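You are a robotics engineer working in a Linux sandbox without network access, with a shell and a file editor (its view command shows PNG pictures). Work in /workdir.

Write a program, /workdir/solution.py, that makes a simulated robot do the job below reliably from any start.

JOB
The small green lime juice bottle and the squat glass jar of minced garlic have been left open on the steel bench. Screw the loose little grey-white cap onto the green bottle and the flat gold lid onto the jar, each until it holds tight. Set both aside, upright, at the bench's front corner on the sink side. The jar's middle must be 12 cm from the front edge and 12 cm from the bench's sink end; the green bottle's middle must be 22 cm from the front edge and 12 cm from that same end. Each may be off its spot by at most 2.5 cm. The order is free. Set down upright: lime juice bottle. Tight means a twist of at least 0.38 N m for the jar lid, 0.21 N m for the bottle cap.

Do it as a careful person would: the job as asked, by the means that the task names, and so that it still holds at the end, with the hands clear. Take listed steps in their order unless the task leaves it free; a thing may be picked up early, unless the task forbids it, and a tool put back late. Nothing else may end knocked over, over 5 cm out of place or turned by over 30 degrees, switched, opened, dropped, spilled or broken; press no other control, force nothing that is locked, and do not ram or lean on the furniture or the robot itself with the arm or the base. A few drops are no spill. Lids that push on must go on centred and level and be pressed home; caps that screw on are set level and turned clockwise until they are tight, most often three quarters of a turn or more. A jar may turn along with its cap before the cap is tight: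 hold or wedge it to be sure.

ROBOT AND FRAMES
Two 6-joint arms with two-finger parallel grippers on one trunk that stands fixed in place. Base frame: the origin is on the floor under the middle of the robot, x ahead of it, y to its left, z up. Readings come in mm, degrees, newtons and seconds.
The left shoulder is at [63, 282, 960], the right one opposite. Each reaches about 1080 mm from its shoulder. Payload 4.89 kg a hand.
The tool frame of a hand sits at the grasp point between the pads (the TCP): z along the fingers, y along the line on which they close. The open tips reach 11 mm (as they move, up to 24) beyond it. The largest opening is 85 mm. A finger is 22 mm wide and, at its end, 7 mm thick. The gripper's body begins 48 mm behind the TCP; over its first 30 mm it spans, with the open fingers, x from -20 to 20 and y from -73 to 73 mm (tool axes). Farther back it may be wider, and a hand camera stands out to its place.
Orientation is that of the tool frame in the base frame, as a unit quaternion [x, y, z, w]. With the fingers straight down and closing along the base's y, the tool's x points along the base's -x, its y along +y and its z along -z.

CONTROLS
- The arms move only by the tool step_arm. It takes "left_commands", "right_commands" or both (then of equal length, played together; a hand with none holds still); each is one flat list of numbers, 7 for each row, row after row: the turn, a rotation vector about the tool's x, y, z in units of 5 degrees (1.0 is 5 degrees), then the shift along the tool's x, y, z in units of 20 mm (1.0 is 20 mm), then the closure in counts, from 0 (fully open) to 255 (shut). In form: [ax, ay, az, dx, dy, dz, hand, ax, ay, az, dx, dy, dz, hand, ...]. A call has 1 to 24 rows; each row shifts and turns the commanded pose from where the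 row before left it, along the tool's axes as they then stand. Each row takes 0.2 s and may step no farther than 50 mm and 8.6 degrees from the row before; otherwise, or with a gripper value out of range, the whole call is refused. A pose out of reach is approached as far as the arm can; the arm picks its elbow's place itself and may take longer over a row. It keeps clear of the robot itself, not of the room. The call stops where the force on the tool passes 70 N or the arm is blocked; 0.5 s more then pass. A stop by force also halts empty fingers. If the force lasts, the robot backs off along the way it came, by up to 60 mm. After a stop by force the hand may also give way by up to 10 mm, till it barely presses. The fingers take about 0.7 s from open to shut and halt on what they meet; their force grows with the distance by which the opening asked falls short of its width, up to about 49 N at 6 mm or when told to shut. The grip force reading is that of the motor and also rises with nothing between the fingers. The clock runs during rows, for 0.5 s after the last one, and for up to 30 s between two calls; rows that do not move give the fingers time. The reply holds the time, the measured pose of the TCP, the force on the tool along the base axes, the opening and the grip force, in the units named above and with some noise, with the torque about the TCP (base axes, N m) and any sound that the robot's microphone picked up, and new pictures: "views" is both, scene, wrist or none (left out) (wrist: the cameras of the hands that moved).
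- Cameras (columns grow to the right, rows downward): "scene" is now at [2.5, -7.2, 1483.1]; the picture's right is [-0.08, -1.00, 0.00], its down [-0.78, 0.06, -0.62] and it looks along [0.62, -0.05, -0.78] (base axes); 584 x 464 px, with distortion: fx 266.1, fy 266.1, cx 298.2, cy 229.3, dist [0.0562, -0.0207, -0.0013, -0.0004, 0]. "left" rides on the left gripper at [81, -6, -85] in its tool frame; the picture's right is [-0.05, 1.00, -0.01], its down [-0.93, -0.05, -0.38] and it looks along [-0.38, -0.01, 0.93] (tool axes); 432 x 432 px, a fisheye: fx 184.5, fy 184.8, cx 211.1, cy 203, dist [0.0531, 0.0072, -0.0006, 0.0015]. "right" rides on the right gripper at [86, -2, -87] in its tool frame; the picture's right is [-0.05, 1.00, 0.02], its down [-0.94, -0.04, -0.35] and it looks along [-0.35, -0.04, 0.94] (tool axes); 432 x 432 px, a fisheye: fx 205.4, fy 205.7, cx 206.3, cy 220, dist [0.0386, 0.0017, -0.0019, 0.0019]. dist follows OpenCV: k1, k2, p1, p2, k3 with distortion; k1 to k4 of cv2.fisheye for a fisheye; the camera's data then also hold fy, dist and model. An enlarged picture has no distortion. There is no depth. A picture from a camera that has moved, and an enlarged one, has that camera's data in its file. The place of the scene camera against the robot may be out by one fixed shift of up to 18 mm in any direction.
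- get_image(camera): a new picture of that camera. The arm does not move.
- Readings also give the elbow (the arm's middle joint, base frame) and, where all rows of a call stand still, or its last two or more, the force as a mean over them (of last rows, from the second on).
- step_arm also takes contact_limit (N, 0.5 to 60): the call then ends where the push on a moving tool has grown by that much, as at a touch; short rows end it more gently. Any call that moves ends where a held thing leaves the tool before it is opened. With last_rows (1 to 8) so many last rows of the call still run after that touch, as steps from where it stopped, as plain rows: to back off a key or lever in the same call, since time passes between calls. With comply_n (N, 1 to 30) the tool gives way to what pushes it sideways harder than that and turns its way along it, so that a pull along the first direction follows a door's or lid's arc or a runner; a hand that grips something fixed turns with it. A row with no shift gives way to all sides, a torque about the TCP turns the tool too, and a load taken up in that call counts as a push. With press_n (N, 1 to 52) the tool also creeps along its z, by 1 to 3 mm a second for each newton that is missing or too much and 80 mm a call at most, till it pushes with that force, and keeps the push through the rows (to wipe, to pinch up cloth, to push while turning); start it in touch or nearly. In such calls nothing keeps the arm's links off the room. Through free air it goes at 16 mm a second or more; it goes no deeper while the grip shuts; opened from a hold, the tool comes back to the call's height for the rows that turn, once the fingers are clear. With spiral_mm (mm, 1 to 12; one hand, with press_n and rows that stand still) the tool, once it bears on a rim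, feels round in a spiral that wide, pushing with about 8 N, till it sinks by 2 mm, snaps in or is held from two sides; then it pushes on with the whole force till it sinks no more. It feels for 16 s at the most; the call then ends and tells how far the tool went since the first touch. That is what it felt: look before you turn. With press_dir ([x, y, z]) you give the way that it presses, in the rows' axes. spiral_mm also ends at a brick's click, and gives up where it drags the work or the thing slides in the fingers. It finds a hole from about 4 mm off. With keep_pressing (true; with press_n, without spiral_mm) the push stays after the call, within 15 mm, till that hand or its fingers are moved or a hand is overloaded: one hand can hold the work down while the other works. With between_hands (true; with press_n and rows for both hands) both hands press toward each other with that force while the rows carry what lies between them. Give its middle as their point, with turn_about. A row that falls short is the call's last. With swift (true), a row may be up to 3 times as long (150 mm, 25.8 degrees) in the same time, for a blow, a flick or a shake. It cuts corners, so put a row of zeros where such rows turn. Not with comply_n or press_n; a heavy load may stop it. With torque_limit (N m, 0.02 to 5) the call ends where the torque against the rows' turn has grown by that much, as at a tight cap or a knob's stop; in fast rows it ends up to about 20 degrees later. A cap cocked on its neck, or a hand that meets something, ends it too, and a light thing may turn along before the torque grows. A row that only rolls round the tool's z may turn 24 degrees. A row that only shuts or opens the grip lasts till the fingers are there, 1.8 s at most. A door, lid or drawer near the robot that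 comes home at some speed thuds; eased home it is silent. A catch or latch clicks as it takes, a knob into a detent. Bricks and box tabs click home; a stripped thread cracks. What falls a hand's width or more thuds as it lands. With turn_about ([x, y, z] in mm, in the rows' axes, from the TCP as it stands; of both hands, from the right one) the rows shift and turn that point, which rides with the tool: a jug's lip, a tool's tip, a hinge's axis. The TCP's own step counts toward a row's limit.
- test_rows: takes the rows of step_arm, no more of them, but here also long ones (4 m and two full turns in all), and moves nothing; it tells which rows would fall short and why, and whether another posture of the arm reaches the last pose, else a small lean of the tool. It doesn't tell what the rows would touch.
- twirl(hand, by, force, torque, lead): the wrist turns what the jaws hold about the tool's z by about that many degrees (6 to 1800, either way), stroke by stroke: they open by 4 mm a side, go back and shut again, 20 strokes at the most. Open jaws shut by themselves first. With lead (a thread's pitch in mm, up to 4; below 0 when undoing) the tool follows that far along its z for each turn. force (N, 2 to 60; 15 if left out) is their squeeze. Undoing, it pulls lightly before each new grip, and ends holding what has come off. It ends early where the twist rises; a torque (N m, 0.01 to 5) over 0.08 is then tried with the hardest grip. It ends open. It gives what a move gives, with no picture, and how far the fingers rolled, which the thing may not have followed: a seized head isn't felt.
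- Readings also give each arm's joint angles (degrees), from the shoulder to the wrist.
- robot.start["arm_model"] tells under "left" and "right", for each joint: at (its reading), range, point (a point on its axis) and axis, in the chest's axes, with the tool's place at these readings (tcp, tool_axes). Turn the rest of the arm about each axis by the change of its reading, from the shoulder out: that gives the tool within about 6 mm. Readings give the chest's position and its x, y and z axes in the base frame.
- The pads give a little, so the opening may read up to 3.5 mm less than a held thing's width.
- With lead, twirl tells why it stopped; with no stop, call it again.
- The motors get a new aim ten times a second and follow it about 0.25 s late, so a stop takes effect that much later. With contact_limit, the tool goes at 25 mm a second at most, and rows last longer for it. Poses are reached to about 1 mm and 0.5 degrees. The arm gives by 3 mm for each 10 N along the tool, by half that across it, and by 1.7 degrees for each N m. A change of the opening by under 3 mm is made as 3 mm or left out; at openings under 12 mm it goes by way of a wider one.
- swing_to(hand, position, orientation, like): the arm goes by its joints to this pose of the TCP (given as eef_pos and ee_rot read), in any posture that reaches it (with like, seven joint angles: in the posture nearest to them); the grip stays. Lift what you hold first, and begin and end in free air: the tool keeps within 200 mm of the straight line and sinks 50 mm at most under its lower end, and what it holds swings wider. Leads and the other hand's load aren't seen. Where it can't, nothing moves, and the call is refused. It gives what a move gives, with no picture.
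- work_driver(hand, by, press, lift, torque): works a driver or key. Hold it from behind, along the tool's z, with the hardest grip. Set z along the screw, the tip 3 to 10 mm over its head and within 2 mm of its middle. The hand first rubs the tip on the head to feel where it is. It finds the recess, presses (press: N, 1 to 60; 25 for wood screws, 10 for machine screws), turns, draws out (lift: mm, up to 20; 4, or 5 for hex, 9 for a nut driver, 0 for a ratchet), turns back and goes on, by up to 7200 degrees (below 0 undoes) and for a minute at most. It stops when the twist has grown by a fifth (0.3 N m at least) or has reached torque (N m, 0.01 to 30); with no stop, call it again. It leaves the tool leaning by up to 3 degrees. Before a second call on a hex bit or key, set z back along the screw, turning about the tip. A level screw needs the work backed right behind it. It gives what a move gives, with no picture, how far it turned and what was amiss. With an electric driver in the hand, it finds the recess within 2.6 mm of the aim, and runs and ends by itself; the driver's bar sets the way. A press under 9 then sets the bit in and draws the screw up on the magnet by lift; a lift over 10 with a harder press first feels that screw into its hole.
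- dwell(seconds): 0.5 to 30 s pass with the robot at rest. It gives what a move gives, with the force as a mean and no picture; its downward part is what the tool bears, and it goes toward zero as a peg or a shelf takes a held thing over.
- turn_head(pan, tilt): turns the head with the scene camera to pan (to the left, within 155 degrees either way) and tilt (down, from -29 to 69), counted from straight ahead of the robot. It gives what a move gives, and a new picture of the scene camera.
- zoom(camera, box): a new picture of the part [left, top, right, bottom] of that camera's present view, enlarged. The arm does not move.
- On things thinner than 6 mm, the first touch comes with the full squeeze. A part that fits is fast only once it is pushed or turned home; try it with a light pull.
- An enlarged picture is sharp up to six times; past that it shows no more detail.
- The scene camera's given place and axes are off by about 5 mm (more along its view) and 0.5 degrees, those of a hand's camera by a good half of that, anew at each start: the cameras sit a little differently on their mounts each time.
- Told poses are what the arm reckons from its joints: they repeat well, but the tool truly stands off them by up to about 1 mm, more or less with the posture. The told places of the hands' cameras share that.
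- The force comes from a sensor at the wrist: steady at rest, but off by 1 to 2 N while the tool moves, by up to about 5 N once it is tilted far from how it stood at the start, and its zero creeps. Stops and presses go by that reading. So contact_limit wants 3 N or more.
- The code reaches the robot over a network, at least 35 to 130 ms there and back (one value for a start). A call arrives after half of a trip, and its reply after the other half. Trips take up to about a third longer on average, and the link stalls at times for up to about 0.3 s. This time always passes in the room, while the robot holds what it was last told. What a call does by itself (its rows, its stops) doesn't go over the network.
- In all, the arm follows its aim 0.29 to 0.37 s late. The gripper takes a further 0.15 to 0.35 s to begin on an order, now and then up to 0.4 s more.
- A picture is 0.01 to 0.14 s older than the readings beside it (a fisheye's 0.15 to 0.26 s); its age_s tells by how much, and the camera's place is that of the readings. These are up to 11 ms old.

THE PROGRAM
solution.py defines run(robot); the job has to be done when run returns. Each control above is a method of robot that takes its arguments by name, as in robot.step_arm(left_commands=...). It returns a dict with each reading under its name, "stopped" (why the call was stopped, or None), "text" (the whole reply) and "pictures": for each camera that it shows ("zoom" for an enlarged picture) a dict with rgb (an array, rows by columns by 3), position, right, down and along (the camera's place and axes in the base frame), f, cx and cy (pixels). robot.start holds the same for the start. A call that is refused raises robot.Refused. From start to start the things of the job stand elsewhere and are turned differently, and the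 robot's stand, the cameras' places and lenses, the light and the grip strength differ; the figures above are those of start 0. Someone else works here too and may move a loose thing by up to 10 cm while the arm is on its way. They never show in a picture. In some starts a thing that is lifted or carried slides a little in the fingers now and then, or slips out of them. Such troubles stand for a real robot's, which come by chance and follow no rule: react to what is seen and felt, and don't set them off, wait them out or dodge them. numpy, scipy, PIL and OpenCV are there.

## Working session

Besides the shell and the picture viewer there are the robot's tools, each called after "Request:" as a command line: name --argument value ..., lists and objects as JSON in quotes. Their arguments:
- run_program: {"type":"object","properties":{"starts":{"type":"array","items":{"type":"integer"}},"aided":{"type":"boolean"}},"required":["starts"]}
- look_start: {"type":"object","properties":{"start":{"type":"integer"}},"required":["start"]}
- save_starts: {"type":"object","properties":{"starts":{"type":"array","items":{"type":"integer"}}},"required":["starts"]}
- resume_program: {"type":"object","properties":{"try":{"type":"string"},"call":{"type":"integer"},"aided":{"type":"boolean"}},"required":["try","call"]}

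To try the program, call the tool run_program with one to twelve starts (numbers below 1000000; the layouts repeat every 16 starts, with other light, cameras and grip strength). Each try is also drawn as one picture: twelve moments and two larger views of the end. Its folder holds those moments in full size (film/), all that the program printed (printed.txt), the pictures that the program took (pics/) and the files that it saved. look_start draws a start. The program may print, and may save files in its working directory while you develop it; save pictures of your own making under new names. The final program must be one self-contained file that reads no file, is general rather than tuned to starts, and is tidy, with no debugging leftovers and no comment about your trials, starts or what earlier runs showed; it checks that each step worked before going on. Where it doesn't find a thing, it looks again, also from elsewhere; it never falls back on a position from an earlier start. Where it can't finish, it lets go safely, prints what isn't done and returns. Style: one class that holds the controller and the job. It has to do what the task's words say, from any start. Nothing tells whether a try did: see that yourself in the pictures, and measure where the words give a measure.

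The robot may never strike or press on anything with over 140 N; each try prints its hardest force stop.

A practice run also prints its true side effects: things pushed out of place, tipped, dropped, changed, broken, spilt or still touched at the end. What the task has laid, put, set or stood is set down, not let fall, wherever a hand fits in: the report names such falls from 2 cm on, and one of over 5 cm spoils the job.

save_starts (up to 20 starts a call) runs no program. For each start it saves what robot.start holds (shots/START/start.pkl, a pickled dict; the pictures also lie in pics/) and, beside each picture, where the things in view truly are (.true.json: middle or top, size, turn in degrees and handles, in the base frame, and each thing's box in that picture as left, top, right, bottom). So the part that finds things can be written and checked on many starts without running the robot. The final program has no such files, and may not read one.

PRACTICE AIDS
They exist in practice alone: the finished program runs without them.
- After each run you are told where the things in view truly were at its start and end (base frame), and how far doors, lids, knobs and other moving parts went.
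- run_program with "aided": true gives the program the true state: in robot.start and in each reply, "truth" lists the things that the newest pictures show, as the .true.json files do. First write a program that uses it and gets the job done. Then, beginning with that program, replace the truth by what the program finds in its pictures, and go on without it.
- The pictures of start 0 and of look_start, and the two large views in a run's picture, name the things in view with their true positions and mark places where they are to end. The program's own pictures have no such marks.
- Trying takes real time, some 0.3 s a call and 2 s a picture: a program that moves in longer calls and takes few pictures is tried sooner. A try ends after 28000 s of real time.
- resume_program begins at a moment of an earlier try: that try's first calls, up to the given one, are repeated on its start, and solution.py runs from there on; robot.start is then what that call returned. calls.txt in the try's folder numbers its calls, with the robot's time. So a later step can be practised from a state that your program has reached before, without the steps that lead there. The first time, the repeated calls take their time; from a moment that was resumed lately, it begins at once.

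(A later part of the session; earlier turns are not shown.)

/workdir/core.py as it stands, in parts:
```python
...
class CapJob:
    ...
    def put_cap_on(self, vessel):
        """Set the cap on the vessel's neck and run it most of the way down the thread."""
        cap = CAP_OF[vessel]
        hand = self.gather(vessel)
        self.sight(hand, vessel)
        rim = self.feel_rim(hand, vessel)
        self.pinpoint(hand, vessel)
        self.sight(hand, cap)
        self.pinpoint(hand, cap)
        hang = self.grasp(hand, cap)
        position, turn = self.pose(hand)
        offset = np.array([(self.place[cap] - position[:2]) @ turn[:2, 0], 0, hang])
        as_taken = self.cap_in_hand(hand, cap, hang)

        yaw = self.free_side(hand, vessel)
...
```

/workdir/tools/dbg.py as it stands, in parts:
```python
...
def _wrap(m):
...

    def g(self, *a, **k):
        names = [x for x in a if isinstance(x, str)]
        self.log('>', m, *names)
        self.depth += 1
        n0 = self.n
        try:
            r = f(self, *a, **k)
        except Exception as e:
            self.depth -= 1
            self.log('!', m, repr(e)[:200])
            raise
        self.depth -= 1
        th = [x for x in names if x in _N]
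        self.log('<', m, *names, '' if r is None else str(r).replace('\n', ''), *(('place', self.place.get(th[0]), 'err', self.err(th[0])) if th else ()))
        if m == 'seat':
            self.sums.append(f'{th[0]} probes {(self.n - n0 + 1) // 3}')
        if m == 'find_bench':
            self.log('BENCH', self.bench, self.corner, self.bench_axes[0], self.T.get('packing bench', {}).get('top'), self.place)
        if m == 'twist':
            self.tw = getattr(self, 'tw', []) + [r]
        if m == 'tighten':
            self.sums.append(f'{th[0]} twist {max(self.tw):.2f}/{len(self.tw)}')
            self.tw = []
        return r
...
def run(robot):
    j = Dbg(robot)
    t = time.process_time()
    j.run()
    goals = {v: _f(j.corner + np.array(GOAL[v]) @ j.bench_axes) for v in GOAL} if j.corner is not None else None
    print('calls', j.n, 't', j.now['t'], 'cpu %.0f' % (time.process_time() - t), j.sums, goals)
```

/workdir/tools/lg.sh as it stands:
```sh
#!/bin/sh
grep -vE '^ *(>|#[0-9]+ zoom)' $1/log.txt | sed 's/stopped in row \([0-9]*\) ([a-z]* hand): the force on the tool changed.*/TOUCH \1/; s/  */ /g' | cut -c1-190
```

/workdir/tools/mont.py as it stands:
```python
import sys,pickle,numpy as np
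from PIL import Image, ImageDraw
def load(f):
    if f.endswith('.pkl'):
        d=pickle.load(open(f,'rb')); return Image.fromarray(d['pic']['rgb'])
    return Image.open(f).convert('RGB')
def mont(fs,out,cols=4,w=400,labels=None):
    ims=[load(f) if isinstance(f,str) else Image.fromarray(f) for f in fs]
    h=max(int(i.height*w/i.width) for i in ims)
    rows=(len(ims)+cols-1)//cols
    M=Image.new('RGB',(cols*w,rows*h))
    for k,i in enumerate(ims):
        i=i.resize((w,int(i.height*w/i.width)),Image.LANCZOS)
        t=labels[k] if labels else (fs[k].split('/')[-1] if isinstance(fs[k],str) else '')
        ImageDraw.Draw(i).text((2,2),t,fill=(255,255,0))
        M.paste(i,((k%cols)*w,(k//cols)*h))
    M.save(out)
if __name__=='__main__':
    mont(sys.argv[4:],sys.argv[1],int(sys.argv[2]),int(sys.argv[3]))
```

Request:
run_program --starts '[1,2,3,4,5,6,7,8]' --aided true

```text
start 1: the program ran to its end; ended at 614 s after 344 calls; force stops 0; side effects: none; picture: runs/011_start1/film.png
truly, at the start (base frame, mm): lime juice bottle middle [689.0, 209.0, 915.0], turned -70.0 degrees; garlic jar middle [725.0, -48.0, 895.0], turned -120.0 degrees; packing bench top [965.0, 306.0, 873.0], turned -89.0 degrees; jar lid middle [700.0, -143.0, 878.0], turned -92.0 degrees; bottle cap middle [687.0, 307.0, 884.0], turned -130.0 degrees
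truly, at the end (base frame, mm): lime juice bottle middle [782.0, -375.0, 915.0], turned -58.0 degrees; garlic jar middle [678.0, -378.0, 895.0], turned 165.0 degrees; packing bench top [965.0, 306.0, 873.0], turned -89.0 degrees; jar lid middle [678.0, -378.0, 915.0], turned 86.0 degrees
truly, parts that move: top supply cabinet drawer slides from 0 (shut) to 461 (open) mm: 0 at the start, 0 to 0 on the way, 0 at the end; second supply cabinet drawer slides from 0 (shut) to 461 (open) mm: 0 at the start, 0 to 0 on the way, 0 at the end; returned clamshell lid turns from 0 (shut) to 150 (open) degrees: -0 at the start, -0 to -0 on the way, -0 at the end; empty clamshell lid turns from 0 (shut) to 150 (open) degrees: -0 at the start, -0 to -0 on the way, -0 at the end
g jar - the lid slid in the fingers
g bottle - the cap slid in the fingers
g bottle - the cap slid in the fingers
Both are closed tight and set aside.
calls 344 t 613.5 cpu 32 ['jar probes 1', 'jar twist 0.67/3', 'bottle probes 2', 'bottle twist 0.37/2'] {'jar': [680.42, -377.4], 'bottle': [780.4, -375.44]}

start 2: the program ran to its end; ended at 533 s after 297 calls; force stops 0; side effects: none; picture: runs/011_start2/film.png
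truly, at the start (base frame, mm): lime juice bottle middle [763.0, 365.0, 926.0], turned -118.0 degrees; garlic jar middle [649.0, 216.0, 906.0], turned 104.0 degrees; packing bench top [920.0, 451.0, 884.0], turned -85.0 degrees; bottle cap middle [660.0, 424.0, 896.0], turned -83.0 degrees; jar lid middle [673.0, -15.0, 889.0], turned -43.0 degrees
truly, at the end (base frame, mm): lime juice bottle middle [779.0, -244.0, 926.0], turned -100.0 degrees; garlic jar middle [679.0, -254.0, 906.0], turned 78.0 degrees; packing bench top [920.0, 451.0, 884.0], turned -85.0 degrees
truly, parts that move: top supply cabinet drawer slides from 0 (shut) to 465 (open) mm: 0 at the start, 0 to 0 on the way, 0 at the end; second supply cabinet drawer slides from 0 (shut) to 465 (open) mm: 0 at the start, 0 to 0 on the way, 0 at the end; returned clamshell lid turns from 0 (shut) to 150 (open) degrees: -0 at the start, -0 to -0 on the way, -0 at the end; empty clamshell lid turns from 0 (shut) to 150 (open) degrees: -0 at the start, -0 to -0 on the way, -0 at the end
g jar - stopped in row 6 (left hand): the held thing left the tool; the commanded pose is now the measured one
g bottle - the cap slid in the fingers
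Both are closed tight and set aside.
calls 297 t 533.4 cpu 24 ['jar probes 1', 'jar twist 0.68/4', 'bottle probes 1', 'bottle twist 0.50/4'] {'jar': [679.95, -252.96], 'bottle': [779.53, -243.81]}

start 3: the program ran to its end; ended at 390 s after 216 calls; force stops 0; side effects: none; picture: runs/011_start3/film.png
truly, at the start (base frame, mm): lime juice bottle middle [607.0, 224.0, 929.0], turned -62.0 degrees; garlic jar middle [781.0, 153.0, 910.0], turned 129.0 degrees; packing bench top [974.0, 298.0, 886.0], turned -95.0 degrees; bottle cap middle [702.0, 316.0, 897.0], turned -37.0 degrees; strawberry middle [890.0, 362.0, 905.0], turned 44.0 degrees; jar lid middle [668.0, -121.0, 891.0], turned -101.0 degrees; returned clamshell lid middle [937.0, 338.0, 949.0], turned to -0.0 degrees (shut 0.0, open 150.0); strawberry middle [919.0, 380.0, 904.0], turned -137.0 degrees; mouldy strawberry middle [926.0, 310.0, 903.0], turned -140.0 degrees; returned clamshell middle [937.0, 338.0, 909.0], turned -46.0 degrees; strawberry middle [952.0, 358.0, 904.0], turned 44.0 degrees; strawberry middle [955.0, 293.0, 905.0], turned 43.0 degrees; strawberry middle [986.0, 314.0, 904.0], turned -135.0 degrees
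truly, at the end (base frame, mm): lime juice bottle middle [710.0, -365.0, 929.0], turned -75.0 degrees; garlic jar middle [611.0, -356.0, 910.0], turned 49.0 degrees; packing bench top [974.0, 298.0, 886.0], turned -95.0 degrees; jar lid middle [611.0, -356.0, 932.0], turned 111.0 degrees; bottle cap middle [710.0, -365.0, 972.0], turned 140.0 degrees
truly, parts that move: returned clamshell lid turns from 0 (shut) to 150 (open) degrees: -0 at the start, -0 to -0 on the way, -0 at the end; top supply cabinet drawer slides from 0 (shut) to 466 (open) mm: 0 at the start, 0 to 0 on the way, 0 at the end; second supply cabinet drawer slides from 0 (shut) to 466 (open) mm: 0 at the start, 0 to 0 on the way, 0 at the end; spray bottle trigger turns from 0 (shut) to 20 (open) degrees: -0 at the start, -0 to -0 on the way, -0 at the end; empty clamshell lid turns from 0 (shut) to 150 (open) degrees: -0 at the start, -0 to -0 on the way, -0 at the end
Both are closed tight and set aside.
calls 216 t 390.4 cpu 16 ['jar probes 1', 'jar twist 0.67/3', 'bottle probes 1', 'bottle twist 0.44/2'] {'jar': [609.31, -354.77], 'bottle': [708.89, -363.92]}

start 4: the program ran to its end; ended at 510 s after 305 calls; force stops 0; side effects: none; picture: runs/011_start4/film.png
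truly, at the start (base frame, mm): lime juice bottle middle [650.0, 270.0, 946.0], turned -173.0 degrees; garlic jar middle [584.0, 86.0, 927.0], turned 70.0 degrees; packing bench top [905.0, 356.0, 904.0], turned -89.0 degrees; jar lid middle [623.0, -99.0, 909.0], turned -102.0 degrees; bottle cap middle [620.0, 338.0, 915.0], turned -136.0 degrees; returned clamshell lid middle [835.0, 412.0, 969.0], turned to -0.0 degrees (shut 0.0, open 150.0); mouldy strawberry middle [815.0, 388.0, 921.0], turned -157.0 degrees; strawberry middle [796.0, 450.0, 923.0], turned 27.0 degrees; strawberry middle [838.0, 363.0, 923.0], turned 26.0 degrees; returned clamshell middle [835.0, 412.0, 928.0], turned -63.0 degrees; strawberry middle [830.0, 458.0, 923.0], turned -155.0 degrees; strawberry middle [855.0, 428.0, 922.0], turned 27.0 degrees
truly, at the end (base frame, mm): lime juice bottle middle [708.0, -349.0, 946.0], turned 147.0 degrees; garlic jar middle [609.0, -349.0, 927.0], turned 46.0 degrees; packing bench top [905.0, 356.0, 904.0], turned -89.0 degrees; jar lid middle [609.0, -349.0, 949.0], turned 93.0 degrees; bottle cap middle [708.0, -349.0, 988.0], turned 27.0 degrees
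truly, parts that move: returned clamshell lid turns from 0 (shut) to 150 (open) degrees: -0 at the start, -0 to -0 on the way, -0 at the end; top supply cabinet drawer slides from 0 (shut) to 475 (open) mm: 0 at the start, 0 to 0 on the way, 0 at the end; second supply cabinet drawer slides from 0 (shut) to 475 (open) mm: 0 at the start, 0 to 0 on the way, 0 at the end; empty clamshell lid turns from 0 (shut) to 150 (open) degrees: -0 at the start, -0 to -0 on the way, -0 at the end
g jar - the fingers felt nothing
g jar - stopped in row 5 (left hand): the held thing left the tool; the commanded pose is now the measured one
g jar - stopped in row 6 (right hand): the held thing left the tool; the commanded pose is now the measured one
g bottle - the load slipped out of the fingers
g bottle - the load slipped out of the fingers
Both are closed tight and set aside.
calls 305 t 510.3 cpu 30 ['jar probes 1', 'jar twist 0.77/3', 'bottle probes 1', 'bottle twist 0.42/2'] {'jar': [607.85, -349.02], 'bottle': [707.85, -347.71]}

start 5: the program ran to its end; ended at 792 s after 497 calls; force stops 0; side effects: none; picture: runs/011_start5/film.png
truly, at the start (base frame, mm): lime juice bottle middle [677.0, 192.0, 908.0], turned -44.0 degrees; garlic jar middle [520.0, -19.0, 890.0], turned -65.0 degrees; packing bench top [899.0, 297.0, 867.0], turned -89.0 degrees; bottle cap middle [629.0, 288.0, 878.0], turned -30.0 degrees; jar lid middle [638.0, -137.0, 872.0], turned -101.0 degrees; stirring paddle middle [741.0, -45.0, 871.0], turned -93.0 degrees; returned clamshell lid middle [849.0, 350.0, 931.0], turned to -0.0 degrees (shut 0.0, open 150.0); mouldy strawberry middle [832.0, 325.0, 883.0], turned -152.0 degrees; strawberry middle [807.0, 383.0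, 885.0], turned 33.0 degrees; strawberry middle [857.0, 304.0, 885.0], turned 31.0 degrees; returned clamshell middle [849.0, 350.0, 891.0], turned -57.0 degrees
truly, at the end (base frame, mm): lime juice bottle middle [711.0, -379.0, 908.0], turned -103.0 degrees; garlic jar middle [611.0, -381.0, 890.0], turned 168.0 degrees; packing bench top [899.0, 297.0, 867.0], turned -89.0 degrees; jar lid middle [611.0, -381.0, 911.0], turned 37.0 degrees; bottle cap middle [711.0, -379.0, 950.0], turned 154.0 degrees
truly, parts that move: returned clamshell lid turns from 0 (shut) to 150 (open) degrees: -0 at the start, -0 to -0 on the way, -0 at the end; top supply cabinet drawer slides from 0 (shut) to 460 (open) mm: 0 at the start, 0 to 0 on the way, 0 at the end; second supply cabinet drawer slides from 0 (shut) to 460 (open) mm: 0 at the start, 0 to 0 on the way, 0 at the end; empty clamshell lid turns from 0 (shut) to 150 (open) degrees: -0 at the start, -0 to -0 on the way, -0 at the end; shop scale tare button slides from 0 (shut) to 2 (open) mm: -0 at the start, -0 to -0 on the way, -0 at the end
g jar - stopped in row 15 (right hand): the held thing left the tool; the commanded pose is now the measured one
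g bottle - the bottle was not found
g bottle - the bottle was not found
g bottle - the bottle was not found
g bottle - the bottle was not found
g bottle - the bottle was not found
g bottle - the bottle was not found
g bottle - the bottle was not found
Not done: the bottle is not closed tight
calls 497 t 792.5 cpu 103 ['jar probes 2', 'jar twist 0.69/3', 'bottle probes 2'] {'jar': [610.29, -380.74], 'bottle': [710.28, -379.22]}

start 6: the program ran to its end; ended at 416 s after 229 calls; force stops 0; side effects: none; picture: runs/011_start6/film.png
truly, at the start (base frame, mm): lime juice bottle middle [748.0, 367.0, 971.0], turned 105.0 degrees; garlic jar middle [745.0, 246.0, 952.0], turned 161.0 degrees; packing bench top [944.0, 442.0, 927.0], turned -84.0 degrees; bottle cap middle [656.0, 418.0, 938.0], turned -30.0 degrees
truly, at the end (base frame, mm): lime juice bottle middle [800.0, -303.0, 971.0], turned 122.0 degrees; garlic jar middle [700.0, -314.0, 952.0], turned -9.0 degrees; packing bench top [944.0, 442.0, 927.0], turned -84.0 degrees; jar lid middle [700.0, -314.0, 975.0], turned 44.0 degrees
truly, parts that move: top supply cabinet drawer slides from 0 (shut) to 489 (open) mm: 0 at the start, 0 to 0 on the way, 0 at the end; second supply cabinet drawer slides from 0 (shut) to 489 (open) mm: 0 at the start, 0 to 0 on the way, 0 at the end; returned clamshell lid turns from 0 (shut) to 150 (open) degrees: -0 at the start, -0 to -0 on the way, -0 at the end; empty clamshell lid turns from 0 (shut) to 150 (open) degrees: -0 at the start, -0 to -0 on the way, -0 at the end
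Both are closed tight and set aside.
calls 229 t 416.3 cpu 16 ['jar probes 1', 'jar twist 0.73/4', 'bottle probes 1', 'bottle twist 0.67/3'] {'jar': [702.16, -315.37], 'bottle': [801.47, -303.62]}

start 7: the program ran to its end; ended at 496 s after 273 calls; force stops 0; side effects: none; picture: runs/011_start7/film.png
truly, at the start (base frame, mm): lime juice bottle middle [600.0, 180.0, 933.0], turned 125.0 degrees; garlic jar middle [735.0, 131.0, 915.0], turned 90.0 degrees; packing bench top [973.0, 408.0, 891.0], turned -88.0 degrees
truly, at the end (base frame, mm): lime juice bottle middle [789.0, -303.0, 933.0], turned 13.0 degrees; garlic jar middle [690.0, -307.0, 915.0], turned 2.0 degrees; packing bench top [973.0, 408.0, 891.0], turned -88.0 degrees; jar lid middle [690.0, -307.0, 937.0], turned 22.0 degrees
truly, parts that move: top supply cabinet drawer slides from 0 (shut) to 475 (open) mm: 0 at the start, 0 to 0 on the way, 0 at the end; second supply cabinet drawer slides from 0 (shut) to 475 (open) mm: 0 at the start, 0 to 0 on the way, 0 at the end; returned clamshell lid turns from 0 (shut) to 150 (open) degrees: -0 at the start, -0 to -0 on the way, -0 at the end; empty clamshell lid turns from 0 (shut) to 150 (open) degrees: -0 at the start, -0 to -0 on the way, -0 at the end
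g bottle - the cap slid in the fingers
g bottle - the load slipped out of the fingers
Both are closed tight and set aside.
calls 273 t 495.9 cpu 23 ['jar probes 1', 'jar twist 0.72/3', 'bottle probes 1', 'bottle twist 0.41/2'] {'jar': [688.94, -306.6], 'bottle': [788.85, -302.45]}

start 8: the program ran to its end; ended at 833 s after 485 calls; force stops 0; side effects: lime juice tipped; picture: runs/011_start8/film.png
truly, at the start (base frame, mm): lime juice bottle middle [548.0, 206.0, 953.0], turned 89.0 degrees; garlic jar middle [663.0, 156.0, 933.0], turned 49.0 degrees; packing bench top [961.0, 336.0, 909.0], turned -92.0 degrees; jar lid middle [654.0, -107.0, 914.0], turned -37.0 degrees; bottle cap middle [679.0, 333.0, 921.0], turned -82.0 degrees
truly, at the end (base frame, mm): lime juice bottle middle [562.0, 91.0, 934.0], turned -156.0 degrees; garlic jar middle [626.0, -349.0, 933.0], turned -31.0 degrees; packing bench top [961.0, 336.0, 909.0], turned -92.0 degrees; jar lid middle [626.0, -349.0, 955.0], turned -178.0 degrees
truly, parts that move: top supply cabinet drawer slides from 0 (shut) to 475 (open) mm: 0 at the start, 0 to 0 on the way, 0 at the end; second supply cabinet drawer slides from 0 (shut) to 475 (open) mm: 0 at the start, 0 to 0 on the way, 0 at the end; returned clamshell lid turns from 0 (shut) to 150 (open) degrees: -0 at the start, -0 to -0 on the way, -0 at the end; empty clamshell lid turns from 0 (shut) to 150 (open) degrees: -0 at the start, -0 to -0 on the way, -0 at the end; spray bottle trigger turns from 0 (shut) to 20 (open) degrees: -0 at the start, -0 to -0 on the way, -0 at the end
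g bottle - the cap slid in the fingers
g bottle - the cap is no longer where it was
g bottle - the load slipped out of the fingers
g bottle - the bottle could not be located
g bottle - the bottle could not be located
g bottle - the bottle could not be located
g bottle - the bottle could not be located
g bottle - the bottle could not be located
g bottle - the bottle could not be located
g bottle - the bottle could not be located
g bottle - the bottle could not be located
g bottle - the bottle could not be located
g bottle - the bottle could not be located
g bottle - the bottle could not be located
Not done: the bottle is not closed tight; the bottle is not on its spot
calls 485 t 833.2 cpu 85 ['jar probes 1', 'jar twist 0.59/3', 'bottle probes 1'] {'jar': [625.22, -348.71], 'bottle': [725.13, -353.07]}
```

```bash
cd /workdir; sed -i 's/^    def g(self, \*a, \*\*k):/    @functools.wraps(f)\n    def g(self, *a, **k):/' tools/dbg.py; cat > tools/ev.py <<'E'
import sys,re,subprocess
for d in sys.argv[1:]:
    L=subprocess.run(['tools/lg.sh',d],capture_output=True,text=True).stdout.split('\n')
    last=0; print('=====',d)
    for i,l in enumerate(L):
        if re.match(r' ?! (put_cap_on|tighten|set_aside|find_bench)',l) and 'not be located' not in l and 'not found' not in l:
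            g=max([k for k in range(last,i) if '< grasp' in L[k]] or [i-8])
            g=max(g,i-24)
            print('\n'.join(x[:130] for x in L[g:i+1] if not re.match(r' ?(!|< carry)',x) or x is l)); print('--'); last=i
E
python3 tools/ev.py runs/011_start{1,2,4}
```

```text
===== runs/011_start1
 < grasp right lid 20.730970541824377 place [ 699.8 -142.24] err [-0.2, -0.24]
 < cap_in_hand right lid [-2.96 0.41 25.8 ] place [ 699.8 -142.24] err [-0.2, -0.24]
 #48 t90 r 2 [699.4, -142.8, 910.8] yaw 33.5 F [-0.3, -0.2, 0.1] M [0.03, -0.05, -0.01] w 51.3 
 T jar lid [700.0, -142.0, 895.0] yaw -92.0 tilt 0 [890.0, 900.0] 
 #49 t93 r 14 [634.2, -82.1, 911.7] yaw 149.3 F [0.4, -0.5, -0.3] M [0.07, 0.04, 0.02] w 51.3 
 T jar lid [634.0, -82.0, 896.0] yaw 24.0 tilt 0 [891.0, 901.0] 
 #50 t95 r 4 [653.1, -11.8, 910.8] yaw 149.1 F [-0.1, 0.0, -0.8] M [0.0, -0.01, 0.02] w 51.3 
 T jar lid [652.0, -11.0, 895.0] yaw 24.0 tilt 0 [890.0, 901.0] 
 #51 t96 r 3 [652.6, -11.5, 944.6] yaw 149.1 F [0.1, -0.4, -0.7] M [0.05, -0.01, -0.02] w 51.3 
 T jar lid [652.0, -11.0, 929.0] yaw 24.0 tilt 0 [924.0, 934.0] 
 < measure right jar [724.21 -48.64] place [724.61 -48.41] err [-0.39, -0.41]
 #53 t98 r 5 [725.1, -49.3, 945.1] yaw 129.4 F [-0.4, 0.2, -0.3] M [-0.03, -0.05, 0.0] w 50.8 
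 T jar lid [725.0, -49.0, 935.0] yaw 1.0 tilt 1 [929.0, 941.0] 
 < cap_in_hand right lid [-8.47 0.78 27.45] place [ 699.8 -142.24] err [-25.2, -93.24]
 ! put_cap_on RuntimeError('the lid slid in the fingers')
--
 < grasp left cap 26.832847544470724 place [687.48 307.55] err [0.48, 0.55]
 < cap_in_hand left cap [ 0.72 3.29 12. ] place [687.48 307.55] err [0.48, 0.55]
 #188 t345 l 2 [686.7, 307.3, 917.9] yaw 40.0 F [0.5, 0.3, -0.9] M [-0.03, 0.07, 0.01] w 23.7 
 T bottle cap [687.0, 307.0, 902.0] yaw -130.0 tilt 0 [890.0, 913.0] 
 #189 t347 l 4 [740.4, 262.9, 917.5] yaw 41.5 F [0.8, -0.1, -0.5] M [0.0, 0.13, 0.02] w 23.7 
 T bottle cap [740.0, 263.0, 902.0] yaw -131.0 tilt 0 [890.0, 913.0] 
 #190 t349 l 5 [740.8, 262.9, 991.9] yaw 41.5 F [0.6, 0.0, -0.6] M [0.01, 0.09, 0.02] w 23.2 
 T bottle cap [741.0, 263.0, 978.0] yaw -135.0 tilt 0 [966.0, 989.0] 
 < measure left bottle [684.5 210.36] place [689.3 209.84] err [0.3, 0.84]
 #192 t351 l 5 [689.0, 208.5, 992.0] yaw 81.4 F [1.1, 0.1, 0.0] M [-0.02, 0.16, 0.03] w 23.2 
 T bottle cap [689.0, 208.0, 978.0] yaw -95.0 tilt 0 [966.0, 989.0] 
 < cap_in_hand left cap [-1.15 3.26 12.45] place [687.48 307.55] err [-1.52, 99.55]
 ! put_cap_on RuntimeError('the cap slid in the fingers')
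--
 < grasp left cap 26.540318594238215 place [687.36 308.06] err [0.36, 1.06]
 < cap_in_hand left cap [ 1.84 3.18 11.85] place [687.36 308.06] err [0.36, 1.06]
 #230 t421 l 2 [687.4, 308.1, 917.6] yaw 39.8 F [0.7, 0.0, -1.2] M [-0.01, 0.09, 0.01] w 23.2 
 T bottle cap [687.0, 308.0, 901.0] yaw -95.0 tilt 0 [890.0, 913.0] 
 #231 t422 l 4 [741.1, 261.8, 917.5] yaw 41.6 F [0.7, 0.3, -0.2] M [-0.04, 0.1, 0.02] w 23.2 
 T bottle cap [741.0, 261.0, 903.0] yaw -90.0 tilt 0 [891.0, 914.0] 
 #232 t424 l 5 [741.0, 262.9, 991.9] yaw 41.6 F [0.9, 0.0, -0.2] M [-0.01, 0.12, 0.03] w 23.2 
 T bottle cap [741.0, 262.0, 977.0] yaw -90.0 tilt 0 [965.0, 988.0] 
 < measure left bottle [684.62 210.48] place [689.6 209.88] err [0.6, 0.88]
 #234 t426 l 5 [689.8, 209.8, 992.2] yaw 81.6 F [0.4, 0.2, 0.2] M [-0.04, 0.05, 0.03] w 23.2 
 T bottle cap [690.0, 209.0, 977.0] yaw -50.0 tilt 0 [966.0, 989.0] 
 < cap_in_hand left cap [ 0.23 3.23 12.3 ] place [687.36 308.06] err [-2.64, 99.06]
 ! put_cap_on RuntimeError('the cap slid in the fingers')
--
===== runs/011_start2
 < grasp left jar 28.143914980425052 place [649.16 215.7 ] err [-0.84, -0.3]
 #70 t132 l 2 [648.7, 215.6, 929.9] yaw 40.9 F [-0.2, -0.1, -1.3] M [0.0, -0.03, -0.01] w 63.5 
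 T garlic jar [649.0, 216.0, 924.0] yaw 103.0 tilt 0 [902.0, 947.0] 
 T jar lid [649.0, 216.0, 945.0] yaw -166.0 tilt 0 [940.0, 950.0] 
 #71 t134 l 10 [625.0, 95.7, 931.9] yaw 21.2 F [-0.6, 0.9, 0.8] M [-0.12, -0.09, 0.0] w 53.6 stopped in row 6 (left hand): the hel
 T garlic jar [631.0, 98.0, 906.0] yaw 86.0 tilt 0 [884.0, 929.0] 
 T jar lid [631.0, 98.0, 927.0] yaw 178.0 tilt 0 [922.0, 933.0] 
 ! tighten RuntimeError('stopped in row 6 (left hand): the held thing left the tool; the commanded pose is now the measured one')
--
 < grasp left cap 25.90070362897984 place [660.68 423.28] err [0.68, 0.28]
 < cap_in_hand left cap [ 3.51 1.94 10.5 ] place [660.68 423.28] err [0.68, 0.28]
 #173 t308 l 2 [660.4, 423.5, 929.3] yaw 20.3 F [0.3, 0.6, -0.8] M [-0.1, 0.05, -0.01] w 22.8 
 T bottle cap [660.0, 423.0, 914.0] yaw -83.0 tilt 0 [903.0, 925.0] 
 #174 t313 l 20 [676.3, 336.1, 929.0] yaw -139.4 F [-0.1, 0.8, -0.5] M [-0.13, -0.02, 0.01] w 22.8 
 T bottle cap [677.0, 336.0, 914.0] yaw 118.0 tilt 0 [902.0, 925.0] 
 #175 t314 l 2 [698.5, 306.5, 928.6] yaw -139.4 F [-0.2, 0.9, -0.8] M [-0.13, -0.02, 0.01] w 22.8 
 T bottle cap [699.0, 307.0, 913.0] yaw 118.0 tilt 0 [902.0, 925.0] 
 #176 t316 l 5 [698.1, 305.9, 1001.1] yaw -139.4 F [-0.6, 0.6, -0.6] M [-0.09, -0.09, 0.01] w 22.8 
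 T bottle cap [698.0, 306.0, 986.0] yaw 118.0 tilt 0 [975.0, 997.0] 
 < measure left bottle [762.33 361.22] place [763.55 364.65] err [0.55, -0.35]
 #178 t322 l 24 [755.6, 356.3, 1001.2] yaw 61.6 F [0.0, 0.7, -0.2] M [-0.12, -0.02, 0.0] w 22.8 
 T bottle cap [755.0, 356.0, 988.0] yaw -41.0 tilt 0 [976.0, 999.0] 
 #179 t323 l 4 [765.0, 364.7, 1001.4] yaw 95.4 F [-0.4, 0.4, -0.5] M [-0.08, -0.07, 0.01] w 22.8 
 T bottle cap [765.0, 364.0, 988.0] yaw -7.0 tilt 0 [977.0, 999.0] 
 < cap_in_hand left cap [ 2.03 1.81 10.95] place [660.68 423.28] err [-104.32, 59.28]
 ! put_cap_on RuntimeError('the cap slid in the fingers')
--
===== runs/011_start4
 < sight right jar [584.72 86.19] place [584.72 86.19] err [0.72, 0.19]
 #23 t44 r 1 [528.3, 141.1, 1063.0] yaw 133.6 F [0.4, -0.6, -0.2] M [0.09, 0.06, 0.01] w 37.2 
 #24 t47 r 11 [585.1, 86.5, 1063.3] yaw 43.7 F [0.1, -0.3, -0.2] M [0.03, 0.02, 0.0] w 37.2 
 #25 t48 r 2 [585.1, 86.5, 993.0] yaw 43.8 F [0.3, -0.2, -0.3] M [0.03, 0.04, 0.01] w 37.2 
 T garlic jar [574.0, 159.0, 927.0] yaw 70.0 tilt 0 [904.0, 951.0] 
 #26 t52 r 18 {'contact_limit': 4} [585.3, 86.1, 957.9] yaw 43.8 F [0.5, -0.2, 0.2] M [0.04, 0.07, 0.02] w 37.2 
 T garlic jar [574.0, 160.0, 927.0] yaw 70.0 tilt 0 [904.0, 951.0] 
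 ! put_cap_on RuntimeError('the fingers felt nothing')
--
 < grasp left jar 29.943914980425006 place [574.17 159.82] err [0.17, -0.18]
 #87 t160 l 2 [573.6, 159.9, 951.0] yaw -26.7 F [-0.2, 0.6, -2.2] M [-0.07, -0.05, 0.01] w 65.5 
 T garlic jar [574.0, 160.0, 945.0] yaw 70.0 tilt 0 [921.0, 969.0] 
 T jar lid [574.0, 160.0, 967.0] yaw 177.0 tilt 0 [962.0, 973.0] 
 #88 t162 l 8 [561.3, 63.0, 951.1] yaw -9.9 F [0.1, 1.0, 1.3] M [-0.16, 0.0, 0.01] w 57.1 stopped in row 5 (left hand): the held t
 T garlic jar [557.0, 64.0, 927.0] yaw 84.0 tilt 0 [904.0, 951.0] 
 T jar lid [557.0, 64.0, 950.0] yaw -169.0 tilt 0 [944.0, 955.0] 
 ! tighten RuntimeError('stopped in row 5 (left hand): the held thing left the tool; the commanded pose is now the measured one')
--
 < grasp right jar 29.243914980425075 place [552.68 0.05] err [0.68, 0.05]
 #146 t259 r 2 [553.2, 0.5, 951.0] yaw 40.4 F [0.3, 0.1, -3.7] M [-0.01, 0.04, -0.01] w 64.9 
 T garlic jar [552.0, 0.0, 946.0] yaw 119.0 tilt 0 [922.0, 969.0] 
 T jar lid [552.0, 0.0, 967.0] yaw 167.0 tilt 0 [962.0, 973.0] 
 #147 t261 r 17 [572.0, -120.1, 951.4] yaw 26.6 F [0.2, -0.2, -0.8] M [0.0, 0.03, 0.02] w 55.6 stopped in row 6 (right hand): the 
 T garlic jar [579.0, -116.0, 927.0] yaw 104.0 tilt 0 [904.0, 951.0] 
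 T jar lid [579.0, -116.0, 949.0] yaw 151.0 tilt 0 [944.0, 955.0] 
 ! set_aside RuntimeError('stopped in row 6 (right hand): the held thing left the tool; the commanded pose is now the measured one
--
 < grasp left bottle 100.54391498042503 place [648.37 270.04] err [-0.63, 0.04]
 #219 t377 l 2 [649.1, 270.7, 1025.0] yaw -54.2 F [2.1, 2.3, 7.2] M [-0.06, -0.08, 0.01] w 15.1 
 T lime juice bottle [649.0, 270.0, 947.0] yaw -172.0 tilt 2 [903.0, 990.0] 
 T bottle cap [648.0, 269.0, 989.0] yaw 129.0 tilt 2 [978.0, 1001.0] 
 #220 t378 l 14 [649.5, 270.2, 1026.6] yaw -54.2 F [0.3, 0.7, 0.3] M [-0.1, 0.04, 0.02] w 0.0 stopped in row 1 (left hand): the he
 T lime juice bottle [650.0, 271.0, 946.0] yaw -172.0 tilt 1 [903.0, 989.0] 
 T bottle cap [650.0, 272.0, 989.0] yaw 127.0 tilt 1 [977.0, 1001.0] 
 ! tighten RuntimeError('the load slipped out of the fingers')
--
 < grasp left bottle 101.24391498042507 place [651.2 270.2] err [1.2, -0.8]
 #236 t400 l 2 [651.4, 270.5, 1022.8] yaw -44.3 F [0.5, 1.3, -0.9] M [-0.17, 0.05, 0.04] w 23.5 
 T lime juice bottle [650.0, 271.0, 964.0] yaw -171.0 tilt 0 [922.0, 1007.0] 
 T bottle cap [650.0, 271.0, 1007.0] yaw 127.0 tilt 0 [996.0, 1019.0] 
 #237 t402 l 14 [596.2, 118.4, 1024.2] yaw -19.0 F [0.1, 0.4, 3.0] M [-0.15, 0.01, 0.02] w 0.0 stopped in row 8 (left hand): the h
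 T lime juice bottle [602.0, 145.0, 951.0] yaw -158.0 tilt 31 [895.0, 1007.0] 
 T bottle cap [594.0, 125.0, 988.0] yaw 145.0 tilt 31 [970.0, 1005.0] 
 ! tighten RuntimeError('the load slipped out of the fingers')
--
```

```bash
cd /workdir && python3 tools/ev.py runs/011_start{5,7,8}; tools/lg.sh runs/011_start4 | grep -A12 '#237'; tools/lg.sh runs/011_start5 | grep -A40 '< seat left bottle' | cut -c1-140; grep -n -m3 -A3 'left the tool' runs/011_start2/calls.txt | cut -c1-400
```

```text
===== runs/011_start5
 < grasp right jar 30.043849605353557 place [554.28 -1.79] err [-1.72, 0.21]
 #109 t188 r 2 [554.6, -2.1, 915.2] yaw 40.2 F [0.4, 0.5, -2.7] M [-0.07, 0.06, -0.01] w 62.5 
 T garlic jar [556.0, -2.0, 908.0] yaw -107.0 tilt 0 [885.0, 931.0] 
 T jar lid [556.0, -2.0, 929.0] yaw 122.0 tilt 0 [924.0, 934.0] 
 #110 t192 r 18 [599.5, -303.7, 915.2] yaw 9.1 F [-0.5, 0.4, 0.6] M [-0.06, -0.05, 0.0] w 53.6 stopped in row 15 (right hand): the
 T garlic jar [603.0, -304.0, 890.0] yaw -137.0 tilt 0 [867.0, 913.0] 
 T jar lid [603.0, -304.0, 911.0] yaw 92.0 tilt 0 [906.0, 916.0] 
 ! set_aside RuntimeError('stopped in row 15 (right hand): the held thing left the tool; the commanded pose is now the measured on
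--
===== runs/011_start7
 < grasp left cap 27.23469293818789 place [698.28 387.88] err [0.28, 0.88]
 < cap_in_hand left cap [ 3.86 2.64 12.45] place [698.28 387.88] err [0.28, 0.88]
 #144 t270 l 2 [698.3, 387.3, 936.0] yaw -3.0 F [-0.9, 0.0, 0.1] M [0.01, -0.13, 0.0] w 25.2 
 T bottle cap [698.0, 387.0, 920.0] yaw -58.0 tilt 0 [909.0, 931.0] 
 #145 t272 l 7 [651.5, 243.6, 936.3] yaw 50.8 F [-0.3, 0.4, -0.4] M [-0.06, -0.02, 0.0] w 25.2 
 T bottle cap [651.0, 243.0, 920.0] yaw -4.0 tilt 0 [909.0, 931.0] 
 #146 t274 l 5 [651.9, 244.2, 1008.5] yaw 50.7 F [-0.6, -0.4, 0.2] M [0.06, -0.07, -0.01] w 25.2 
 T bottle cap [652.0, 244.0, 993.0] yaw -4.0 tilt 0 [981.0, 1004.0] 
 < measure left bottle [597.03 180.09] place [601.02 179.7 ] err [1.02, -0.3]
 #148 t276 l 5 [600.1, 179.7, 1008.0] yaw 75.9 F [-0.7, -0.4, 0.1] M [0.08, -0.07, -0.01] w 25.2 
 T bottle cap [600.0, 179.0, 995.0] yaw 24.0 tilt 0 [984.0, 1006.0] 
 < cap_in_hand left cap [ 1.34 2.67 12.75] place [698.28 387.88] err [98.28, 208.88]
 ! put_cap_on RuntimeError('the cap slid in the fingers')
--
 < grasp right bottle 98.0219786901065 place [629.07 1.32] err [0.07, -0.68]
 #244 t451 r 2 [629.4, 2.1, 1007.0] yaw 96.3 F [-0.5, -0.1, -2.5] M [0.01, -0.07, -0.02] w 25.2 
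 T lime juice bottle [629.0, 2.0, 950.0] yaw 82.0 tilt 0 [909.0, 991.0] 
 T bottle cap [629.0, 2.0, 991.0] yaw 149.0 tilt 0 [980.0, 1002.0] 
 #245 t454 r 15 [715.4, -137.5, 1010.3] yaw 48.7 F [-0.6, 0.2, 0.5] M [-0.06, -0.11, 0.0] w 0.0 stopped in row 8 (right hand): the
 T lime juice bottle [710.0, -108.0, 938.0] yaw 48.0 tilt 32 [886.0, 991.0] 
 T bottle cap [723.0, -125.0, 973.0] yaw 115.0 tilt 32 [955.0, 990.0] 
 ! set_aside RuntimeError('the load slipped out of the fingers')
--
===== runs/011_start8
 < grasp left cap 26.938331618479538 place [679.41 333.06] err [0.41, 0.06]
 < cap_in_hand left cap [-0.44 0.04 12.3 ] place [679.41 333.06] err [0.41, 0.06]
 #143 t273 l 2 [679.3, 333.0, 953.5] yaw -57.8 F [-0.1, 0.5, -0.4] M [-0.11, -0.01, -0.01] w 24.5 
 T bottle cap [679.0, 333.0, 938.0] yaw -82.0 tilt 0 [926.0, 950.0] 
 #144 t275 l 8 [629.0, 210.7, 953.7] yaw 6.2 F [-0.2, 1.0, -0.3] M [-0.15, -0.01, 0.0] w 24.5 
 T bottle cap [629.0, 211.0, 940.0] yaw -19.0 tilt 0 [928.0, 952.0] 
 #145 t277 l 6 [628.9, 211.2, 1030.9] yaw 6.2 F [-0.2, 0.8, -0.1] M [-0.15, -0.02, 0.01] w 24.5 
 T bottle cap [629.0, 211.0, 1017.0] yaw -19.0 tilt 0 [1005.0, 1029.0] 
 < measure left bottle [550.69 205.54] place [548.47 205.82] err [0.47, -0.18]
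 #147 t280 l 9 [547.8, 206.8, 1031.2] yaw 76.0 F [0.1, 0.6, -0.5] M [-0.11, 0.02, -0.03] w 24.5 
 T bottle cap [548.0, 207.0, 1022.0] yaw 51.0 tilt 0 [1010.0, 1034.0] 
 < cap_in_hand left cap [-6.14 -0.24 13.05] place [679.41 333.06] err [131.41, 126.06]
 ! put_cap_on RuntimeError('the cap slid in the fingers')
--
 #171 t326 l 5 [662.1, 258.2, 1068.8] yaw -97.9 F [0.5, 0.4, 0.1] M [-0.1, 0.07, 0.0] w 6.5 
 < glance left cap True place [681.41 335.33] err [0.41, 1.33]
 < sight left cap [681.41 335.33] place [681.41 335.33] err [0.41, 1.33]
 #173 t327 l 1 [666.8, 255.9, 1069.0] yaw -97.9 F [-0.2, 0.7, 0.6] M [-0.15, -0.04, 0.0] w 6.5 
 < measure left cap [680.38 331.88] place [681.41 335.33] err [0.41, 1.33]
 #175 t332 l 22 [695.9, 415.2, 1068.6] yaw 82.5 F [0.3, 0.9, 0.0] M [-0.17, 0.04, 0.0] w 6.5 
 < measure left cap place [681.41 335.33] err [0.41, 1.33]
 ! put_cap_on RuntimeError('the cap is no longer where it was')
--
 < grasp left bottle 104.02197877802121 place [548.9 205.75] err [-0.1, -0.25]
 #226 t414 l 2 [548.9, 206.0, 1031.0] yaw 36.4 F [0.0, 0.8, -1.0] M [-0.13, 0.0, 0.0] w 24.8 
 T lime juice bottle [549.0, 206.0, 971.0] yaw 85.0 tilt 0 [927.0, 1015.0] 
 T bottle cap [549.0, 206.0, 1015.0] yaw -27.0 tilt 0 [1003.0, 1027.0] 
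 #227 t417 l 10 [588.1, 13.8, 1030.2] yaw 0.1 F [0.1, 1.0, 0.0] M [-0.18, 0.03, -0.01] w 0.0 stopped in row 10 (left hand): the he
 T lime juice bottle [562.0, 91.0, 934.0] yaw -156.0 tilt 101 [890.0, 977.0] 
 T bottle cap [562.0, 47.0, 925.0] yaw 1.0 tilt 101 [910.0, 941.0] 
 ! tighten RuntimeError('the load slipped out of the fingers')
--
 #237 t402 l 14 [596.2, 118.4, 1024.2] yaw -19.0 F [0.1, 0.4, 3.0] M [-0.15, 0.01, 0.02] w 0.0 stopped in row 8 (left hand): the held thing left the tool; the commanded pose is now the 
 T lime juice bottle [602.0, 145.0, 951.0] yaw -158.0 tilt 31 [895.0, 1007.0] 
 T bottle cap [594.0, 125.0, 988.0] yaw 145.0 tilt 31 [970.0, 1005.0] 
 ! carry RuntimeError('the load slipped out of the fingers')
 ! relocate RuntimeError('the load slipped out of the fingers')
 ! tighten RuntimeError('the load slipped out of the fingers')
 #238 t403 l 1 [596.3, 118.5, 1024.2] yaw -19.0 F [0.5, 1.4, 0.8] M [-0.18, 0.07, 0.02] w 18.1 
 T lime juice bottle [611.0, 169.0, 946.0] yaw -150.0 tilt 0 [903.0, 989.0] 
 T bottle cap [611.0, 169.0, 989.0] yaw 147.0 tilt 0 [977.0, 1000.0] 
 #239 t404 l 2 [595.8, 118.7, 1063.3] yaw -19.0 F [0.5, 1.4, 0.4] M [-0.19, 0.05, 0.02] w 18.1 
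 #240 t407 l 10 [429.4, 482.5, 1230.0] yaw -0.2 F [0.4, 0.9, 0.4] M [-0.12, 0.04, 0.02] w 85.3 
 < clear_hands 
 #241 turn_head {'pan': 0, 'tilt': 45} 
 < seat left bottle place [677. 192.1] err [1.0, 0.1]
 #181 t305 l 14 {'press_n': 5, 'torque_limit': 0.15} [677.2, 191.5, 966.1] yaw -130.2 F [-0.7, 0.4, 4.5] M [-0.01, 0.07, 0.01] w 22.6 
 T lime juice bottle [677.0, 192.0, 908.0] yaw -44.0 tilt 0 [867.0, 949.0] 
 T bottle cap [677.0, 192.0, 950.0] yaw -147.0 tilt 0 [939.0, 961.0] 
 #182 t306 l 1 [677.2, 191.4, 966.1] yaw -130.2 F [0.1, 0.4, 0.2] M [-0.05, 0.03, 0.0] w 40.3 
 #183 t308 l 3 [676.5, 191.9, 1024.3] yaw -130.2 F [0.4, 0.3, -0.3] M [-0.04, 0.05, 0.0] w 40.3 
 < put_cap_on bottle place [677. 192.1] err [-0.0, 0.1]
 #184 t309 l 3 [651.4, 118.9, 1027.1] yaw -110.4 F [0.4, 0.3, 0.2] M [-0.06, 0.08, 0.02] w 40.3 
 < glance left bottle False place [677. 192.1] err [-0.0, 0.1]
 #186 t310 l 1 [651.6, 119.2, 1027.3] yaw -110.5 F [0.4, 0.5, 0.0] M [-0.07, 0.07, 0.01] w 40.3 
 < glance left bottle False place [677. 192.1] err [-0.0, 0.1]
 #188 t314 l 14 [431.1, 483.4, 1231.1] yaw -0.3 F [0.7, -0.1, -0.1] M [0.02, 0.09, -0.01] w 85.1 
 #189 t318 r 12 [628.1, -64.1, 1027.7] yaw -50.7 F [-0.1, -0.2, 0.3] M [0.02, -0.01, 0.0] w 85.1 
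 < glance right bottle False place None err None
 #191 t320 r 4 [779.1, -71.0, 1027.2] yaw -58.2 F [-0.4, 0.1, -0.2] M [-0.04, -0.05, 0.01] w 85.1 
 < glance right bottle False place None err None
 #193 t324 r 6 [617.0, -232.7, 1027.9] yaw -63.3 F [-0.1, -0.3, 0.5] M [0.05, -0.01, 0.0] w 85.1 
 < glance right bottle False place None err None
 #195 t327 r 4 [767.8, -237.4, 1027.7] yaw -69.1 F [0.2, 0.2, 0.5] M [-0.02, 0.03, 0.0] w 85.1 
 < glance right bottle False place None err None
 #197 t330 r 6 [596.6, -401.6, 1027.5] yaw -79.0 F [0.3, -0.1, 0.4] M [0.02, 0.05, 0.0] w 85.1 
 < glance right bottle False place None err None
 #199 t333 r 4 [754.1, -402.1, 1027.6] yaw -81.2 F [-0.2, 0.1, 0.4] M [-0.01, -0.04, 0.02] w 85.1 
 < glance right bottle False place None err None
 #201 t336 r 10 [429.6, -482.3, 1229.9] yaw -0.0 F [-0.3, 0.1, 0.4] M [-0.01, -0.04, 0.01] w 85.1 
 #202 t338 l 9 [606.1, 229.9, 1027.7] yaw 63.1 F [0.0, 0.4, 0.1] M [-0.05, -0.01, 0.01] w 85.1 
 < glance left bottle True place [674.98 188.63] err [-2.02, -3.37]
 #204 t340 l 3 [700.9, 262.5, 1026.7] yaw 69.2 F [-0.3, 0.0, -0.1] M [-0.01, -0.05, 0.0] w 85.1 
 < glance left bottle False place [674.98 188.63] err [-2.02, -3.37]
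 #206 t342 l 1 [700.9, 262.5, 1026.6] yaw 69.2 F [-0.1, 0.4, -0.2] M [-0.06, -0.01, -0.01] w 85.1 
 < glance left bottle False place [674.98 188.63] err [-2.02, -3.37]
 #208 t345 l 9 [429.2, 482.8, 1229.0] yaw 0.2 F [0.2, 0.0, -0.5] M [0.01, 0.03, 0.0] w 85.1 
 #209 t349 r 12 [629.5, -64.4, 1027.9] yaw -50.9 F [-0.1, 0.0, -0.1] M [0.0, -0.01, 0.01] w 85.1 
 < glance right bottle False place None err None
 #211 t352 r 4 [780.1, -69.8, 1026.7] yaw -58.1 F [-0.1, 0.0, 0.1] M [0.01, -0.01, 0.0] w 85.1 
 < glance right bottle False place None err None
 #213 t354 r 6 [615.3, -233.7, 1026.4] yaw -63.5 F [0.0, 0.0, 0.3] M [0.0, 0.04, 0.0] w 85.1 
 < glance right bottle False place None err None
 #215 t357 r 4 [769.0, -237.0, 1026.9] yaw -68.9 F [-0.7, 0.0, -0.1] M [-0.01, -0.11, 0.02] w 85.1 
 < glance right bottle False place None err None
 #217 t360 r 6 [597.2, -401.2, 1026.9] yaw -79.1 F [0.0, 0.0, 0.1] M [0.02, 0.02, 0.01] w 85.1 
```

```bash
cd /workdir && python3 tools/mont.py /tmp/m.png 4 400 runs/011_start8/z174.pkl runs/011_start8/z176.pkl runs/011_start5/z185.pkl runs/011_start5/z205.pkl runs/011_start8/z142.pkl runs/011_start8/z148.pkl runs/011_start1/z47.pkl runs/011_start1/z54.pkl; python3 - <<'E'
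import pickle
s=pickle.load(open('shots/0/start.pkl','rb'))
print(s['arm_model']['left']['range'], s['arm_model']['right']['range'])
E
for s in 1 2 3 4 5 6 7 8; do echo start $s; tools/lg.sh runs/011_start$s | grep -E '< (pinpoint|seat)' | awk '{printf "%s %s %s%s; ", $2,$4,$(NF-1),$NF} END {print ""}' | sed 's/pinpoint //g'; done
```

```text
[[-170.0, 170.0], [-95.0, 112.0], [0.0, 0.0], [2.0, 164.0], [-66.0, 273.0], [-170.0, 170.0], [-175.0, 175.0]] [[-170.0, 170.0], [-95.0, 112.0], [0.0, 0.0], [2.0, 164.0], [-66.0, 273.0], [-170.0, 170.0], [-175.0, 175.0]]
start 1
jar [-0.45,-0.2]; jar [-0.39,-0.41]; lid [-0.2,0.76]; jar [-0.13,0.81]; lid [-0.0,0.38]; seat jar [-0.11,-0.75]; bottle [0.25,0.97]; bottle [0.3,0.84]; cap [0.48,0.55]; bottle [0.6,0.88]; cap [0.36,1.06]; bottle [0.44,0.96]; cap [0.23,0.61]; seat bottle [0.29,0.37]; 
start 2
jar [0.09,-0.41]; jar [-0.14,-0.63]; lid [0.61,-0.65]; seat jar [0.12,-0.15]; jar [1.47,-0.48]; bottle [0.55,-0.35]; cap [0.68,-0.72]; bottle [0.72,-0.58]; cap [0.76,-0.26]; seat bottle [0.15,0.89]; 
start 3
jar [-0.11,-0.14]; jar [-0.32,0.26]; lid [-0.08,-0.45]; seat jar [0.48,0.52]; jar [-1.33,0.3]; bottle [0.11,-0.45]; cap [-0.27,-0.88]; seat bottle [-0.22,0.16]; 
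start 4
jar [0.72,0.19]; jar [0.17,-0.3]; lid [0.11,-0.68]; seat jar [0.2,-0.43]; jar [0.17,-0.18]; bottle [0.5,0.24]; cap [0.69,-0.02]; seat bottle [-0.5,-0.57]; 
start 5
jar [-0.65,0.05]; jar [-0.52,0.06]; lid [-0.34,-0.09]; seat jar [-0.46,-0.03]; bottle [0.88,-0.7]; bottle [0.37,-0.58]; cap [0.91,-0.11]; seat bottle [1.0,0.1]; 
start 6
jar [0.99,-0.39]; jar [0.43,-0.41]; lid [0.18,-0.36]; seat jar [-0.16,-0.04]; jar [0.72,-0.4]; bottle [-0.05,-1.49]; cap [0.47,-1.03]; seat bottle [0.21,-0.45]; 
start 7
jar [-0.16,0.0]; jar [0.14,0.34]; lid [0.11,0.37]; seat jar [0.64,0.93]; jar [0.59,0.36]; bottle [1.02,-0.3]; cap [0.28,-0.12]; bottle [0.95,-0.26]; cap [0.71,-0.1]; seat bottle [0.06,0.89]; 
start 8
jar [0.62,-0.31]; jar [0.72,-0.26]; lid [-0.19,-0.04]; seat jar [0.22,-0.25]; jar [-0.09,-0.6]; bottle [0.47,-0.18]; cap [0.41,0.06]; bottle [0.34,-0.04]; bottle [0.79,-0.13]; cap [0.25,0.23]; seat bottle [-0.28,0.45]; 
```

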